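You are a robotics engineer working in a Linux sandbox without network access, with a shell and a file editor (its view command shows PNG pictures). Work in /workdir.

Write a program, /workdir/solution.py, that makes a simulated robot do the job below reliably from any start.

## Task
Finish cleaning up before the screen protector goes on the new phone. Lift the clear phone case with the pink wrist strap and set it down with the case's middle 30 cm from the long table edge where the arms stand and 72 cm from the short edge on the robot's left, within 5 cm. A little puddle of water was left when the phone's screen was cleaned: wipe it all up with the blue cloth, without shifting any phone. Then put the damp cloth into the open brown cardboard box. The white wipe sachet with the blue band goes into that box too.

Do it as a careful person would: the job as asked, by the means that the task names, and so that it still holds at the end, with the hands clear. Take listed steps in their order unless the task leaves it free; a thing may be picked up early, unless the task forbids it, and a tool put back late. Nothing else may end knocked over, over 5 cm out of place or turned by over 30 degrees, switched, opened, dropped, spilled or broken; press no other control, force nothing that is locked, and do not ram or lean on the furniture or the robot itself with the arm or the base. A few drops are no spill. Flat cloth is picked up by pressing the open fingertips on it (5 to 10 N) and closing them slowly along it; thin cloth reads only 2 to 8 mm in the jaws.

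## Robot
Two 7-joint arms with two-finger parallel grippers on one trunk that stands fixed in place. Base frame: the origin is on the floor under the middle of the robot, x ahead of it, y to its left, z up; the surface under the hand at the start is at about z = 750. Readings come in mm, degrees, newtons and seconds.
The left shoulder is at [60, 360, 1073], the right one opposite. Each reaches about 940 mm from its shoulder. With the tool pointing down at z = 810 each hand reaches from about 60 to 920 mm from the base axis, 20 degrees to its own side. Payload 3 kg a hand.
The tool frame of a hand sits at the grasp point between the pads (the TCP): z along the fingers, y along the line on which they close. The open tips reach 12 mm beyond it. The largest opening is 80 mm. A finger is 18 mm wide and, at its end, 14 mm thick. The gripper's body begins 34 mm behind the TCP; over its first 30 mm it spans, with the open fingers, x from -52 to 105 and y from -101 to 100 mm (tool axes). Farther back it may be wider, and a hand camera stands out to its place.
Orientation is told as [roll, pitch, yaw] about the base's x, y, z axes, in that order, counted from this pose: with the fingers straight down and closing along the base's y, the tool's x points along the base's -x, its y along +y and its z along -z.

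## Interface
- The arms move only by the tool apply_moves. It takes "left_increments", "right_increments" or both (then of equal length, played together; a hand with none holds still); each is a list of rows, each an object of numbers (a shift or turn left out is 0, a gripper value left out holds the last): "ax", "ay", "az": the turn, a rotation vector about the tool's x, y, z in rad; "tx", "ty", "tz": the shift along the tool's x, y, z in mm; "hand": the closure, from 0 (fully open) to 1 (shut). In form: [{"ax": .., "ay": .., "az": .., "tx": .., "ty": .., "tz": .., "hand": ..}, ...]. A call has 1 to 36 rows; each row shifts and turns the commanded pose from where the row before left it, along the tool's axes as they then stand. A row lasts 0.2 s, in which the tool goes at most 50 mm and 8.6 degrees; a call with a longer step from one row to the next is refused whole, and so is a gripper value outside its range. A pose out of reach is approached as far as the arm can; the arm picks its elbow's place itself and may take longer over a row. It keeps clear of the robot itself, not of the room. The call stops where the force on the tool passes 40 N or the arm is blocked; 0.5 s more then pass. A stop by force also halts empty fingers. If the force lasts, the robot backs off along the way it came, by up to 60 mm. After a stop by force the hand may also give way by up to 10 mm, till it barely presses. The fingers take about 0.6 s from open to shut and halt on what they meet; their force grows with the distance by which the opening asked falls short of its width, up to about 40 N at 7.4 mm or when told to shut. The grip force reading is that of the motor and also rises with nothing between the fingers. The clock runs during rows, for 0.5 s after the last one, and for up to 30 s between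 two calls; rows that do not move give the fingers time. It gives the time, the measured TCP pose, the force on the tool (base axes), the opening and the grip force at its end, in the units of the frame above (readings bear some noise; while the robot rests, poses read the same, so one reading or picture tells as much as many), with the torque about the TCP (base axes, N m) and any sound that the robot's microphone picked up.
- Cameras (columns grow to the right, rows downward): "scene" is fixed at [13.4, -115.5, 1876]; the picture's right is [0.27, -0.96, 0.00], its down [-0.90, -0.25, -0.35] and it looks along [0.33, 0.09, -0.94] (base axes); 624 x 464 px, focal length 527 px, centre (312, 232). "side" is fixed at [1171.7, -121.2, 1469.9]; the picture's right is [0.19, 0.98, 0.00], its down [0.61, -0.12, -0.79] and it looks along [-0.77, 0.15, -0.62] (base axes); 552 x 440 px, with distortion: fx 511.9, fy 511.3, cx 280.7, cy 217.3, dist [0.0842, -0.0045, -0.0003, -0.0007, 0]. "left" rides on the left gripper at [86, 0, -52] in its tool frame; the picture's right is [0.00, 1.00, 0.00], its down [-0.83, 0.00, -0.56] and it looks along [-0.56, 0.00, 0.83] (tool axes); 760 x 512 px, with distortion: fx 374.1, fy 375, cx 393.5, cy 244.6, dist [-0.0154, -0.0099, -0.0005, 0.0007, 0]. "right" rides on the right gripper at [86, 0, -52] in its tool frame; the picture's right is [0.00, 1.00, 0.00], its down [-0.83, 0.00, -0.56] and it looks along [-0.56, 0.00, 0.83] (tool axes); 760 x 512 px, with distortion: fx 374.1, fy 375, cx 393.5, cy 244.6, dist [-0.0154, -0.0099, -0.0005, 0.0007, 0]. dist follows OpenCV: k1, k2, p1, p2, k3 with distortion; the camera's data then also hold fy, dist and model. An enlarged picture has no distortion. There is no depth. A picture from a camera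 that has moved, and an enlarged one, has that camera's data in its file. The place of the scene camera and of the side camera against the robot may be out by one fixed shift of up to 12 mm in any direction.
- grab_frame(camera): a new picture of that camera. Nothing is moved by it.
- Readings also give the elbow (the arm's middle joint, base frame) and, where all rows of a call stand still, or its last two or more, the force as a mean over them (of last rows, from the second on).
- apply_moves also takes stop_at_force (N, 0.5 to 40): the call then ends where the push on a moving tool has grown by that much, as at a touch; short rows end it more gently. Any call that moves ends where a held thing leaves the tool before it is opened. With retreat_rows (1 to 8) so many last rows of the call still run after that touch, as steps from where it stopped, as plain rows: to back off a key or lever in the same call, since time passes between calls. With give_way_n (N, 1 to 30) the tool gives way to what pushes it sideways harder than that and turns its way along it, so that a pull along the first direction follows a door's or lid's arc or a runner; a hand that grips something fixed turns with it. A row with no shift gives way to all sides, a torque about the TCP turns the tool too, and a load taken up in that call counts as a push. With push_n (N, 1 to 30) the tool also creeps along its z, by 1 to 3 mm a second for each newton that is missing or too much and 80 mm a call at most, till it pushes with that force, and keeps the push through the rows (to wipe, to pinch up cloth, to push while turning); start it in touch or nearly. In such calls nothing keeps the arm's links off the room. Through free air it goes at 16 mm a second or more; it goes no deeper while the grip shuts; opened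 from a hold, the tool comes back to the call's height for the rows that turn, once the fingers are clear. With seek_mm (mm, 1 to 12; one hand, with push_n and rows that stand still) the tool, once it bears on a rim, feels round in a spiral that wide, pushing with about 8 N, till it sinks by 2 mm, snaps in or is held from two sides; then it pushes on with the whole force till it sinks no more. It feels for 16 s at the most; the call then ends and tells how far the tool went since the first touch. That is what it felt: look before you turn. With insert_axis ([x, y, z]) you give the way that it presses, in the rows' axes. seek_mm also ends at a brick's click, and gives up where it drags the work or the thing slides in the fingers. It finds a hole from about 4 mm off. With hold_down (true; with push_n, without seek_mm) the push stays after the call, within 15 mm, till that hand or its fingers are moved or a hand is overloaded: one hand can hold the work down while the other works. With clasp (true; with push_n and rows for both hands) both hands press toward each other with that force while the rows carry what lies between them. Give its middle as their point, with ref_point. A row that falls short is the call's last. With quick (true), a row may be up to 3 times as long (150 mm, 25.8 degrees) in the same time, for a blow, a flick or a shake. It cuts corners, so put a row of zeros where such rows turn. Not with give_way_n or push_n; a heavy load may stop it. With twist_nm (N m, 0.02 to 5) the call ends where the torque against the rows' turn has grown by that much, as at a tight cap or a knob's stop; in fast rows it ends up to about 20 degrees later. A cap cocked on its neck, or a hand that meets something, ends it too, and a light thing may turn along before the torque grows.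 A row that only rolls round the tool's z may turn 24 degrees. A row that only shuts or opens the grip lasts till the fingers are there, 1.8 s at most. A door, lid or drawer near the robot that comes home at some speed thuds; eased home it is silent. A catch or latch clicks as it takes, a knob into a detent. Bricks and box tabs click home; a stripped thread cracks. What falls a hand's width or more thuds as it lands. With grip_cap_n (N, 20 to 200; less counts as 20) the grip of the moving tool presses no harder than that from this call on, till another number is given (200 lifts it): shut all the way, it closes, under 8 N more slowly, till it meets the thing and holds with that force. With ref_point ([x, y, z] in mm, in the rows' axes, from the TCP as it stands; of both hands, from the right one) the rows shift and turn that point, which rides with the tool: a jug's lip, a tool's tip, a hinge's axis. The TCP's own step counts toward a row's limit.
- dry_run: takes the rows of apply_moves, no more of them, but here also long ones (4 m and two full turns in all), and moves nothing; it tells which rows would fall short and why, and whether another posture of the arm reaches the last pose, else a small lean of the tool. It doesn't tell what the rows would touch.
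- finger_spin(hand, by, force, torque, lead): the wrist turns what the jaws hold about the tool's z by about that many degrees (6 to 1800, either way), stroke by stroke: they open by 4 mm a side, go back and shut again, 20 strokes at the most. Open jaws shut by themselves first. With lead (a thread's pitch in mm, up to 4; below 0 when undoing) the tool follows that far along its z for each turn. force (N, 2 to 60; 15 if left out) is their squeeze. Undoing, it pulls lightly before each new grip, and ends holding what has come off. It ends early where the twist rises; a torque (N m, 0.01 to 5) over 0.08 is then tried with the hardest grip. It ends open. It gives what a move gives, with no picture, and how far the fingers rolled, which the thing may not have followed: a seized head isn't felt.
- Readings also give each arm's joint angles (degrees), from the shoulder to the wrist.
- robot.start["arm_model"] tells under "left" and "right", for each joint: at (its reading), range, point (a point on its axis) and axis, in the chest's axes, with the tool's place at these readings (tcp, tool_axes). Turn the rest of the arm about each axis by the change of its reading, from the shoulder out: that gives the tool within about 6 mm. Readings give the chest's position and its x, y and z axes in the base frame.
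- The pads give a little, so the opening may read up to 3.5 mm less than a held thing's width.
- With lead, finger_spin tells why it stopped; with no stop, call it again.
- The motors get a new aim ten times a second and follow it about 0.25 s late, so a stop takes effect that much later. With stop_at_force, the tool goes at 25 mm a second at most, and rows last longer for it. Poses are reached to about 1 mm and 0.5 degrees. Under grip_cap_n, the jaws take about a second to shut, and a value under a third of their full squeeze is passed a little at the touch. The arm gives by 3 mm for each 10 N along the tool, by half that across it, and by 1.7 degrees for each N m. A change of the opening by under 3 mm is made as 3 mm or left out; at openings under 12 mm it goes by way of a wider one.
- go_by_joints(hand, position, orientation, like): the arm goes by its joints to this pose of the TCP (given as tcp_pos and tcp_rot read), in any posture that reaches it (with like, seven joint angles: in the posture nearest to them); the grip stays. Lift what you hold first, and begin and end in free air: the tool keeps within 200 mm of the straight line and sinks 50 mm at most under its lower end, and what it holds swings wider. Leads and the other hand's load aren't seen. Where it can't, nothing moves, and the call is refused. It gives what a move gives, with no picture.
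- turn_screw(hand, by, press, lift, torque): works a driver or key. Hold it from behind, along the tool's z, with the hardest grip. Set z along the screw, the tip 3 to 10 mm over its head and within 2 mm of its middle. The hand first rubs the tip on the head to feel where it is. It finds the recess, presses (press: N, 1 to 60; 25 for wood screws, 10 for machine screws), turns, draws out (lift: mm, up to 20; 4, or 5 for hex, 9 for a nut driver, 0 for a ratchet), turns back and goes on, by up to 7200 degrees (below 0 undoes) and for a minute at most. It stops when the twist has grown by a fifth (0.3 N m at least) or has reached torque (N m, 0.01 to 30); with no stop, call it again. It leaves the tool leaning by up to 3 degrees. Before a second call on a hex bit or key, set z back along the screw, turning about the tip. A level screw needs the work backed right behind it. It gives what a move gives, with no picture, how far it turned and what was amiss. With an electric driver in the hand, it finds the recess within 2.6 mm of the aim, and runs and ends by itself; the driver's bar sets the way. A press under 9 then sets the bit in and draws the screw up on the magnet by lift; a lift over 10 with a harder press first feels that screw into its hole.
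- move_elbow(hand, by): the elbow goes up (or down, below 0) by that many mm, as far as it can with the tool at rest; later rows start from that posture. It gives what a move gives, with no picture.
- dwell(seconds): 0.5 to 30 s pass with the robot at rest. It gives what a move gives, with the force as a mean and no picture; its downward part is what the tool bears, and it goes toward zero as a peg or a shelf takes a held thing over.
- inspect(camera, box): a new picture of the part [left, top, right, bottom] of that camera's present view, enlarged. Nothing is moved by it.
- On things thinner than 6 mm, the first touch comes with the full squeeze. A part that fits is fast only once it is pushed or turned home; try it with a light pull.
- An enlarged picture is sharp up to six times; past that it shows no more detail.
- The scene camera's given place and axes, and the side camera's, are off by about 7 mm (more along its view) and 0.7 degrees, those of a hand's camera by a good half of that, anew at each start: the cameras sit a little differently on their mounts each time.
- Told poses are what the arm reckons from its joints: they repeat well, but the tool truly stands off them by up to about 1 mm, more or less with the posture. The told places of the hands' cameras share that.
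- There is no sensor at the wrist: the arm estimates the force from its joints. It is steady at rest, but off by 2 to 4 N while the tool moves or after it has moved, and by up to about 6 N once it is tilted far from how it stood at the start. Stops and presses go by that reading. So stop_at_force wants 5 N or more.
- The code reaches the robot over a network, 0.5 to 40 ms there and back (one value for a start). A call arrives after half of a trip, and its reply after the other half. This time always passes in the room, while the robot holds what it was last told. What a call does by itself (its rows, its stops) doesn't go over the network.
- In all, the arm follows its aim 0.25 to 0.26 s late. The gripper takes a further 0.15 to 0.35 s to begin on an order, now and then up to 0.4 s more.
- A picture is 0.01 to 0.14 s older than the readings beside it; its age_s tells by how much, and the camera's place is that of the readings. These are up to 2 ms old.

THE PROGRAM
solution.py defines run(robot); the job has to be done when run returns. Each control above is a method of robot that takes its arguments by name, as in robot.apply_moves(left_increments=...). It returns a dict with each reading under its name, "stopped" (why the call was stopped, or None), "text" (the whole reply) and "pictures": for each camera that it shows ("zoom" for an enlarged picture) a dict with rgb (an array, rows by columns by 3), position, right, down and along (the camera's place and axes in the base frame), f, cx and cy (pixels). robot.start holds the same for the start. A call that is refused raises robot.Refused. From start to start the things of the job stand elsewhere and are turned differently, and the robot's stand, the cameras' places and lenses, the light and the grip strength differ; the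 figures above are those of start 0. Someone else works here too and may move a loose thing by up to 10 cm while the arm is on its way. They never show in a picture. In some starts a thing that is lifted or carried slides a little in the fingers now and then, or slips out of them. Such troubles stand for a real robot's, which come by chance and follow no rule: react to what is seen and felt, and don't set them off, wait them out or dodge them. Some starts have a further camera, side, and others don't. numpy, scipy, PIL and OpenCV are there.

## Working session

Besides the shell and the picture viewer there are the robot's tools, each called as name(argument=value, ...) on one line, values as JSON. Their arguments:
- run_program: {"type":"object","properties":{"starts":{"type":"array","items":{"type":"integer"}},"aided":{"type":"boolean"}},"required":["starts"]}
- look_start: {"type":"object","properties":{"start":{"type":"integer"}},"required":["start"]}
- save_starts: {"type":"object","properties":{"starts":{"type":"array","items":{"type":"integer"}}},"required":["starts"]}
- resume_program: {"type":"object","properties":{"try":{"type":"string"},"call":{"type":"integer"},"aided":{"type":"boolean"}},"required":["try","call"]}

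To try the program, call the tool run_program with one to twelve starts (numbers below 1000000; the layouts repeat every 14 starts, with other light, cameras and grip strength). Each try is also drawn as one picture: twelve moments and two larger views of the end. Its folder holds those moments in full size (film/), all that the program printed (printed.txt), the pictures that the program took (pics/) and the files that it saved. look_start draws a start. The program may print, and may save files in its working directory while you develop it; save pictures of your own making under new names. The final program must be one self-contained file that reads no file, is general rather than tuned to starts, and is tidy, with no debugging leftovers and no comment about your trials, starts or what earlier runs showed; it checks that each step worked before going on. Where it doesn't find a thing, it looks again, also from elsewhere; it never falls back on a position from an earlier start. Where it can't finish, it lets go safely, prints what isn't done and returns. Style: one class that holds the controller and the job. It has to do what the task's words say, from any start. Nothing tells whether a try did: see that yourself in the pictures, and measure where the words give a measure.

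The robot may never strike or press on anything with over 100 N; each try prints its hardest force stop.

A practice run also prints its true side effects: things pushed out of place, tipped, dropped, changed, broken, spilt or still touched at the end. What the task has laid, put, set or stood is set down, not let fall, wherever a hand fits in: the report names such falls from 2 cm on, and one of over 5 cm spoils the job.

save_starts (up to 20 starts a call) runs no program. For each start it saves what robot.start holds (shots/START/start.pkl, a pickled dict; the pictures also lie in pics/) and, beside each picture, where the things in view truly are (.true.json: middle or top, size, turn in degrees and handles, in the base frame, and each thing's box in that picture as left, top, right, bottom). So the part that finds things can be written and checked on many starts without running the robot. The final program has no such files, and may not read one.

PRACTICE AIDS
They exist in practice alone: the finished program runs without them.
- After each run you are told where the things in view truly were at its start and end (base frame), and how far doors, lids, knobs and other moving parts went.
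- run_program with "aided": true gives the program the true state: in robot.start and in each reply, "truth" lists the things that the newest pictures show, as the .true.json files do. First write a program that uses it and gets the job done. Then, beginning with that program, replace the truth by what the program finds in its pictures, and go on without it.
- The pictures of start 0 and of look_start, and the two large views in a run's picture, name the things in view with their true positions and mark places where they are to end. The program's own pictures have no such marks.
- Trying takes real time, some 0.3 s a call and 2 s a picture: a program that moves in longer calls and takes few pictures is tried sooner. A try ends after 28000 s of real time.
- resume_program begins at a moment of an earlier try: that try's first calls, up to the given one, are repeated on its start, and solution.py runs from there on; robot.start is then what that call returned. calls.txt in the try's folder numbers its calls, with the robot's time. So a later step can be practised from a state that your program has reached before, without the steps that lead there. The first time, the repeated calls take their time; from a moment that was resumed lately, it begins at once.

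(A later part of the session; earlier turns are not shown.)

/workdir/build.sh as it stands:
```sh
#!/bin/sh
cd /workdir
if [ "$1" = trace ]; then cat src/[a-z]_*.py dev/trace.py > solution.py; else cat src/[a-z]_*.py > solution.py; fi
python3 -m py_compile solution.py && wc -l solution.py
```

View /workdir/view/m1.png

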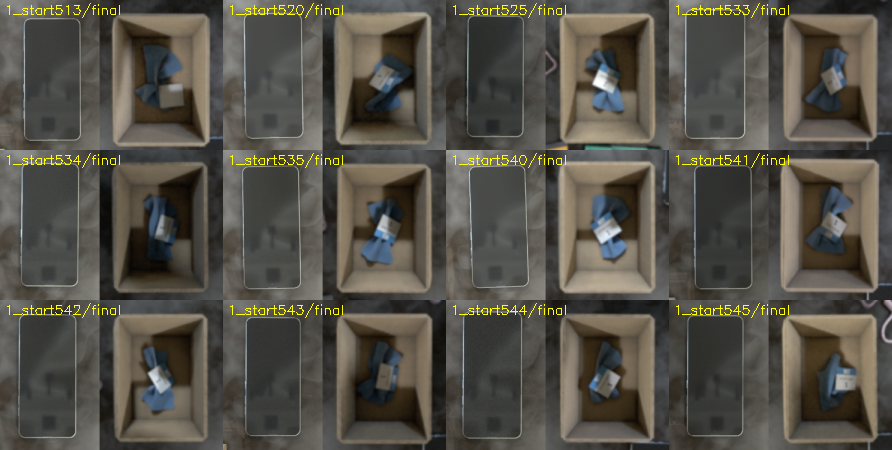

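```bash
cd /workdir && ./build.sh && wc -l solution.py && awk 'length>120' solution.py | wc -l && python3 -m py_compile solution.py && grep -n "trace\|open(" solution.py | head; tail -20 solution.py
```

```text
1469 solution.py
1469 solution.py
0
            except (RuntimeError, LookupError, ValueError, cv2.error, self.robot.Refused) as trouble:
                print("Trouble:", trouble)
                self.mishaps += self.PATIENCE // 2 if isinstance(trouble, LookupError) else 1
                self.recover()
        return False

    def run(self):
        steps = (("moving the case", self.move_case),
                 ("wiping the phone", self.wipe_phone),
                 ("putting the cloth into the box", lambda: self.put_away("cloth", self.pick_cloth)),
                 ("putting the sachet into the box", lambda: self.put_away("sachet", self.pick_sachet)),
                 ("moving the case", lambda: self.move_case(self.GOAL_TOLERANCE + 7)))
        done = {title: self.attempt(step) for title, step in steps}
        self.attempt(lambda: [self.park(hand) for hand in self.SHOULDER])
        undone = [title for title in done if not done[title]]
        print("Not done: " + ", ".join(undone) if undone else "All done.")


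def run(robot):
    DeskCleanup(robot).run()
```

```bash
cd /workdir && sed -n 1,420p solution.py
```

```text
"""Clear the desk before a screen protector goes on.

The case is moved to its place, the puddle is wiped off the phone, and the cloth and the wet-wipe
sachet go into the box. Everything is found with the two hand cameras. Lengths are in mm and angles
in degrees; a "pose" on the table is (x, y, heading) in the base frame.
"""
import itertools

import cv2
import numpy as np
from scipy import ndimage
from scipy.spatial.transform import Rotation


class DeskCleanup:
    """Controller, vision and job.

    A mishap raises RuntimeError, and the step is begun afresh. Where a thing, or a way to handle it,
    is not found, LookupError is raised, and the step is given up sooner.
    """

    # Heights.
    TABLE = 750.0
    TIP = 12.0
    ON_TABLE = TABLE + TIP
    RIM = TABLE + 130.0
    OVER_BOX = RIM + 45.0
    SCREEN = TABLE + 10.0

    # The robot.
    SHOULDER = {"left": np.array([60.0, 360.0]), "right": np.array([60.0, -360.0])}
    PARK = {"left": ((410.0, 630.0, 1170.0), -72.0, -8.0), "right": ((410.0, -630.0, 1170.0), 68.0, -5.0)}
    WRIST_MIDDLE = {"left": -45.0, "right": 45.0}
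    WRIST_SWING = 145.0
    WRIST_HEIGHT = 207.0
    WRIST_OFFSET = 88.0
    SHOULDER_HEIGHT = 1073.0
    REACH = (275.0, 698.0)
    EASY_REACH = 460.0
    SHOULDER_ROOM = 225.0
    CAMERA_PLACE = np.array([86.0, 0.0, -52.0])
    CAMERA_AXIS = np.array([-0.56, 0.0, 0.83])
    CAMERA_DOWN_PITCH = 34.0
    HAND_BLOCKS = (
        ((-10, 10), (-56, 56), (-32, 12)),
        ((-20, 20), (-102, 102), (-108, -32)),
        ((-53, -28), (-16, 16), (-80, -37)),
        ((74, 108), (-14, 14), (-80, -41)),
        ((-45, 45), (-45, 45), (-230, -105)),
        ((-25, 25), (-90, 90), (-155, -112)),
    )

    # The things, as half sizes along and across their heading.
    CASE = (83.5, 40.3)
    CASE_HOLDS = ((25.0, 39.5), (45.0, 39.5), (0.0, 39.5), (55.0, -39.5))
    STRAP_LENGTH = 130.0
    PHONE = (81.0, 37.2)
    SACHET = (25.0, 27.5)
    SACHET_BAND = 16.0
    BOX_RIM = np.array([105.0, 77.5])
    BOX_FLAPS = np.array([122.5, 94.0])
    FLAP_DROP = 73.0
    CLOTH = (76.0, 76.0)
    FLAT_THINGS = {"phone": PHONE, "sachet": SACHET, "cloth": CLOTH, "case": CASE}
    TABLE_COLOUR = (1.03, 1.0, 0.93)

    # The job.
    GOAL_FROM_EDGES = (300.0, -720.0)
    GOAL_TOLERANCE = 32.0
    BOX_MARGIN = 14.0
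    SEAT_ANGLE = 32.0
    CASE_GRIP = ON_TABLE + 4.5
    CASE_CARRY = TABLE + 172.0
    CASE_GLIDE = ((120.0, CASE_CARRY), (60.0, ON_TABLE + 45.0), (0.0, ON_TABLE + 11.0))
    CARRY = {"case": RIM + 160.0, "cloth": RIM + 125.0, "sachet": RIM + 30.0}
    RELEASE = RIM - 24.0
    SWEEPS = ((12.0, 0.4), (9.0, 1.2), (7.0, 1.8), (7.0, 1.8))
    PATIENCE = 8
    SURE = {"case": 0.65, "phone": 1.4, "sachet": 0.85, "cloth": 4000}
    SURVEY = (("left", (380.0, 250.0), 520.0, 0.0), ("left", (620.0, 200.0), 560.0, 12.0),
              ("right", (380.0, -250.0), 520.0, 0.0), ("right", (620.0, -250.0), 560.0, 12.0))

    def __init__(self, robot):
        self.robot = robot
        self.state = robot.start
        self.hand_points = np.array([
            point for block in self.HAND_BLOCKS for point in itertools.product(
                *(np.linspace(low, high, int(np.ceil((high - low) / 25)) + 1) for low, high in block))])
        self.postures = {hand: list(self.state[hand + "_joint angles"]) for hand in self.SHOULDER}
        self.stuck = set()
        self.camera_errors = {}
        self.colour_gains = {}
        self.surveys = 0
        self.table = None
        self.box = None
        self.box_without_sachet = None
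        self.clutter = None
        self.water = None
        self.places = {}
        self.grips = {}
        self.approach = 80.0
        self.taken = set()
        self.misses = []
        self.case_laid = False
        self.mishaps = 0

    # ------------------------------------------------------------------ geometry

    @staticmethod
    def axes(yaw, pitch=0.0, roll=0.0):
        """The tool's axes as columns; a positive pitch raises the camera's side."""
        turn = Rotation.from_euler("xyz", [roll, pitch, yaw], degrees=True)
        return turn.as_matrix() @ np.diag([-1.0, 1.0, -1.0])

    @staticmethod
    def spin(angle):
        cos, sin = np.cos(np.radians(angle)), np.sin(np.radians(angle))
        return np.array([[cos, -sin], [sin, cos]])

    @staticmethod
    def wrap(angle, period=360.0):
        return (angle + period / 2) % period - period / 2

    @staticmethod
    def at_height(points, z):
        points = np.asarray(points, float)
        return np.concatenate([points, np.full(points.shape[:-1] + (1,), float(z))], axis=-1)

    @staticmethod
    def corners(half):
        return np.array([[1, 1], [1, -1], [-1, -1], [-1, 1]]) * np.asarray(half)

    @staticmethod
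    def lattice(along, across):
        return np.stack(np.meshgrid(along, across, indexing="ij"), axis=-1)

    @staticmethod
    def gap(first, second):
        return float(np.hypot(first[0] - second[0], first[1] - second[1]))

    @staticmethod
    def bearing(vectors):
        return np.degrees(np.arctan2(vectors[..., 1], vectors[..., 0]))

    def to_base(self, pose, points):
        return np.asarray(points, float) @ self.spin(pose[2]).T + np.asarray(pose[:2])

    def to_local(self, pose, points):
        return (np.asarray(points, float) - np.asarray(pose[:2])) @ self.spin(pose[2])

    def outside(self, pose, half, points, radius=0.0):
        """Signed distance of points from a rounded rectangle, below zero inside it."""
        excess = np.abs(self.to_local(pose, points)) - np.asarray(half) + radius
        return np.linalg.norm(np.maximum(excess, 0), axis=-1) + np.minimum(excess.max(-1), 0) - radius

    def on_table(self, points):
        """How far points lie inside the table's near and left edges."""
        local = self.to_local(self.table, points)
        return np.minimum(local[..., 0], -local[..., 1])

    def from_box(self, points):
        """Distance of points in space from the box, whose flaps hang outward from its rim."""
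        above = points[..., 2] - self.RIM
        flare = np.clip(-above / self.FLAP_DROP, 0, 1)[..., None] * (self.BOX_FLAPS - self.BOX_RIM)
        aside = np.minimum(*(self.outside(self.box, self.BOX_RIM + flare * side, points[..., :2])
                             for side in np.eye(2)))
        return np.where(above > 0, np.hypot(np.maximum(aside, 0), above), aside)

    def from_things(self, points, but=()):
        """Distance of points on the table from the known flat things."""
        nearest = np.full(np.shape(points)[:-1], np.inf)
        for name, half in self.FLAT_THINGS.items():
            if name in self.places and name not in but:
                distance = self.outside(self.places[name], half, points)
                nearest = np.minimum(nearest, np.abs(distance) if name == "case" else distance)
        return nearest

    def hand_clearance(self, position, yaw, pitch=0.0):
        """Distance between the box and the hand, for one TCP position or an array of them."""
        body = self.hand_points @ self.axes(yaw, pitch).T
        return self.from_box(np.asarray(position, float)[..., None, :] + body).min(-1)

    def fingers_on(self, contact, yaw, pitch):
        """The TCP position at which the lowest edge of the fingertips rests on a point."""
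        return contact - self.axes(yaw, pitch) @ (9 * (pitch < 0), 0, self.TIP)

    def wrist_turn(self, hand, position, yaw):
        """How far a yaw lies from the middle of the wrist's range at that position, and that middle."""
        middle = self.bearing(np.asarray(position, float)[..., :2] - self.SHOULDER[hand]) + self.WRIST_MIDDLE[hand]
        return self.wrap(yaw - middle), middle

    def reaches(self, hand, position, yaw, pitch=0.0):
        """Whether the arm takes this pose without folding up, stretching out, overturning or meeting the other."""
        fingers = self.axes(yaw, pitch)[:, 2]
        wrist = np.asarray(position, float) - self.WRIST_HEIGHT * fingers
        arm = wrist - (*self.SHOULDER[hand], self.SHOULDER_HEIGHT)
        along = arm @ fingers
        aside = np.linalg.norm(arm - along[..., None] * fingers, axis=-1)
        room = np.linalg.norm(wrist[..., :2] - self.SHOULDER[self.other_hand(hand)], axis=-1)
        return ((np.linalg.norm(arm[..., :2], axis=-1) >= self.REACH[0]) & (room >= self.SHOULDER_ROOM)
                & (np.hypot(along, aside - self.WRIST_OFFSET) <= self.REACH[1])
                & (np.abs(self.wrist_turn(hand, position, yaw)[0]) <= self.WRIST_SWING))

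    def crampedness(self, hand, places):
        """A cost for places near the shoulder, where the arm is almost folded up and feels forces badly."""
        return 2 * np.maximum(self.EASY_REACH - np.linalg.norm(places[..., :2] - self.SHOULDER[hand], axis=-1), 0)

    def fits(self, hand, position, yaw, pitch=0.0, margin=BOX_MARGIN):
        return self.reaches(hand, position, yaw, pitch) & (self.hand_clearance(position, yaw, pitch) > margin)

    def times_missed(self, places, yaw):
        """How often the jaws have shut on nothing at these places, closing along about this line."""
        return sum((np.linalg.norm(places - miss[:2], axis=-1) < 18) & (abs(self.wrap(yaw - miss[2], 180)) < 30)
                   for miss in self.misses)

    def box_yaws(self, hand, name):
        """The yaws at which a hand can hold that thing over the box; the cloth has to hang lengthwise."""
        over = self.at_height(self.box[:2], self.CARRY[name])
        yaws = self.box[2] + np.arange(0, 360, 180 if name == "cloth" else 30)
        return [yaw for yaw in yaws if self.reaches(hand, over, yaw)]

    def round_box(self, start, end, margin):
        """The corners of a string pulled taut from start to end, round the robot's side of the box."""
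        rays = np.array([self.spin(angle)[:, 0] for angle in np.arange(22.5, 360, 45)])
        ring = self.to_base(self.box, np.sign(rays) * self.BOX_RIM + margin * rays)
        first, last = self.bearing(self.box[:2] - np.array([start, end]))
        progress = (self.bearing(self.box[:2] - ring) - first) / (last - first or 1e-6)
        route = [start]
        for point in [*(ring[index] for index in progress.argsort() if 0 < progress[index] < 1), end]:
            while len(route) > 1 and (last - first) * np.linalg.det([route[-1] - route[-2], point - route[-1]]) < 0:
                route.pop()
            route.append(point)
        return np.array(route)

    @staticmethod
    def nearest_hand(place):
        return "left" if place[1] > 0 else "right"

    @staticmethod
    def other_hand(hand):
        return "right" if hand == "left" else "left"

    # ------------------------------------------------------------------ motion

    def position(self, hand):
        return np.array(self.state[hand + "_tcp_pos"], float)

    def yaw(self, hand):
        return self.state[hand + "_tcp_rot"][2]

    def pitch(self, hand):
        return self.state[hand + "_tcp_rot"][1]

    def opening(self, hand):
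        return self.state[hand + "_opening"]

    def holds(self, hand):
        """Whether the jaws still read the width of the thing that they took."""
        return hand in self.grips and self.opening(hand) > self.grips[hand]["least"]

    def play(self, hand, rows, **options):
        """Run rows on one arm and return why they stopped early, if they did."""
        for first in range(0, len(rows), 36):
            self.state = self.robot.apply_moves(**{hand + "_increments": rows[first:first + 36]}, **options)
            if self.state["stopped"]:
                break
        stopped = self.state["stopped"]
        if hand in self.grips:
            if stopped and "left the tool" in stopped:
                self.state = self.robot.dwell(seconds=1.0)
            if not self.holds(hand):
                self.note_fall(hand)
        return stopped

    def note_fall(self, hand):
        """Expect what has slipped below the hand, or, where the box is there, on the table before it."""
        grip = self.grips.pop(hand)
        track = np.linspace(self.position(hand), grip["from"], 30)[:, :2]
        beside = self.outside(self.box, self.BOX_RIM, track) > 55
        self.places[grip["name"]] = np.array([*track[beside.argmax()], 0.0])
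        raise RuntimeError("the %s slipped out of the fingers" % grip["name"])

    def path_rows(self, hand, start, angles, target, yaw, pitch, step, turn_step=8.0):
        """Rows for a straight move that starts and ends gently and keeps the wrist in its range."""
        roll0, pitch0, yaw0 = angles
        first = np.array([sum(self.wrist_turn(hand, start, yaw0)), pitch0, roll0])
        last = np.array([sum(self.wrist_turn(hand, target, yaw)), pitch, 0.0])
        count = int(np.ceil(max(np.linalg.norm(target - start) / step, np.linalg.norm(last - first) / turn_step, 1)))
        shares = np.array([0.5] + [1.0] * (count - 1) + [0.5] if count > 1 else [1.0])
        rows, frame, done = [], self.axes(*first), 0.0
        for share in shares / shares.sum():
            done += share
            following = self.axes(*(first + (last - first) * done))
            shift = frame.T @ (target - start) * share
            turn = Rotation.from_matrix(frame.T @ following).as_rotvec()
            rows.append(dict(zip(("tx", "ty", "tz", "ax", "ay", "az"), map(float, (*shift, *turn)))))
            frame = following
        return rows

    def way_rows(self, hand, way, step, turn_step=8.0):
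        """Rows from the present pose through way points (position, yaw, pitch)."""
        rows, start, angles = [], self.position(hand), self.state[hand + "_tcp_rot"]
        for position, yaw, pitch in way:
            rows += self.path_rows(hand, start, angles, np.array(position, float), yaw, pitch, step, turn_step)
            start, angles = np.array(position, float), (0.0, pitch, yaw)
        return rows

    def can_follow(self, hand, way):
        """Whether, by a dry run, the arm gets down to the first way point and through the others."""
        self.park(self.other_hand(hand))
        position, yaw, pitch = way[0]
        rows = self.way_rows(hand, [((*position[:2], self.OVER_BOX), yaw, pitch), *way], 1000.0, 100.0)
        try:
            return "fall short" not in self.robot.dry_run(**{hand + "_increments": rows})["text"]
        except self.robot.Refused:
            return False

    def workable(self, plans):
        """Of plans (cost, hand, way), the hand and the way of the cheapest that the arm can follow."""
        for _, hand, way in sorted(plans, key=lambda plan: plan[0])[:30]:
            if self.can_follow(hand, way):
                return hand, way
        return None, None

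    def move(self, hand, target, yaw=None, pitch=0.0, step=45.0, opening=None):
        """Move in a straight line through free air and check the arrival."""
        target = np.array(target, float)
        yaw = self.yaw(hand) if yaw is None else yaw
        for _ in range(3):
            rows = self.way_rows(hand, [(target, yaw, pitch)], step)
            if opening is not None and hand not in self.grips:
                rows[0]["hand"] = 1 - opening / 80
            stopped = self.play(hand, rows)
            if stopped and "left the tool" not in stopped:
                raise RuntimeError("the %s arm was stopped: %s" % (hand, stopped))
            if np.linalg.norm(self.position(hand) - target) < 6 and abs(self.wrap(self.yaw(hand) - yaw)) < 4:
                return
        self.stuck.add(hand)
        raise RuntimeError("the %s hand does not reach its aim" % hand)

    def follow(self, hand, way, step):
        """Pass through way points without a halt."""
        if self.play(hand, self.way_rows(hand, way, step)) or np.linalg.norm(self.position(hand) - way[-1][0]) > 30:
            self.stuck.add(hand)
            raise RuntimeError("the %s hand was held up on its way" % hand)

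    def rise(self, hand, z, step=35.0):
        here = self.position(hand)
        if here[2] < z - 3:
            self.move(hand, (here[0], here[1], z), pitch=self.pitch(hand), step=step)

    def park(self, hand):
        """Move a hand out of the way, to where its camera watches the table."""
        if np.linalg.norm(self.position(hand) - self.PARK[hand][0]) > 20:
            self.rise(hand, self.OVER_BOX + 40)
            self.move(hand, *self.PARK[hand], opening=80.0)

    def travel(self, hand, target, yaw, pitch=0.0, opening=None):
        """Go up, across and down, so that the hand and what hangs from it pass over the box."""
        self.park(self.other_hand(hand))
        clear, step = (self.CARRY[self.grips[hand]["name"]], 30.0) if hand in self.grips else (self.OVER_BOX, 45.0)
        self.rise(hand, clear, step)
        self.move(hand, (target[0], target[1], max(target[2], clear)), yaw, pitch, step, opening)
        if target[2] < clear:
            self.move(hand, target, yaw, pitch, step=30.0)

    def shift_rows(self, hand, shift, step):
        """Rows for a shift in base axes from the commanded pose, which keeps a push as it is."""
        count = max(1, int(np.ceil(np.linalg.norm(shift) / step)))
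        local = self.axes(*self.state[hand + "_tcp_rot"][::-1]).T @ np.array(shift, float) / count
        return [dict(zip(("tx", "ty", "tz"), map(float, local))) for _ in range(count)]

    def sink(self, hand, lowest, step, force):
        """Go down slowly, at most to that height; tell whether the hand came to bear on something."""
        for _ in range(3):
            depth = self.position(hand)[2] - lowest
            stopped = self.play(hand, self.shift_rows(hand, (0, 0, -depth), step), stop_at_force=force)
            if not stopped or "as much as was asked" in stopped:
                return bool(stopped) or self.position(hand)[2] > lowest + 3
        raise RuntimeError("the %s hand could not go down gently" % hand)

    def touch_down(self, hand, expected, step=1.0, force=5):
        """The height at which the hand bears on something; a touch well above the expected one is felt twice."""
        for again in (False, True):
            if again:
                self.play(hand, self.shift_rows(hand, (0, 0, 2), 2))
            if not self.sink(hand, expected - 5, step, force):
                raise RuntimeError("the %s hand met nothing on its way down" % hand)
            if self.position(hand)[2] < expected + 5:
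                break
        return self.position(hand)[2]

    def press(self, hand, force):
        """Deepen a touch in tiny steps until the hand bears on it with about that force."""
        resting = min(self.state[hand + "_contact_force"][2], 2.0)
        for _ in range(12):
            if self.state[hand + "_contact_force"][2] > resting + force:
                break
            self.play(hand, self.shift_rows(hand, (0, 0, -0.3), 1) + [{}])

    def set_jaws(self, hand, opening):
        self.grips.pop(hand, None)
        self.play(hand, [{"hand": 1 - opening / 80}, {}])

    def take(self, hand, name, least, most):
        """Note a thing as held if the jaws read a fitting width; a thin one is held till they are shut."""
        if not least < self.opening(hand) < most:
            self.misses.append((*self.position(hand)[:2], self.yaw(hand)))
            raise RuntimeError("the jaws missed the %s" % name)
        self.grips[hand] = {"name": name, "least": least if least > 2 else 0.15,
                            "from": self.position(hand), "yaw": self.yaw(hand)}
        self.taken.add(name)

    def let_go(self, hand, opening):
        """Open the jaws and rise; where the cloth clings to the fingers, go back and shake it off."""
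        is_cloth = hand in self.grips and self.grips[hand]["name"] == "cloth"
        low = self.position(hand)
        for _ in range(3):
            self.set_jaws(hand, opening)
            self.state = self.robot.dwell(seconds=0.7)
```

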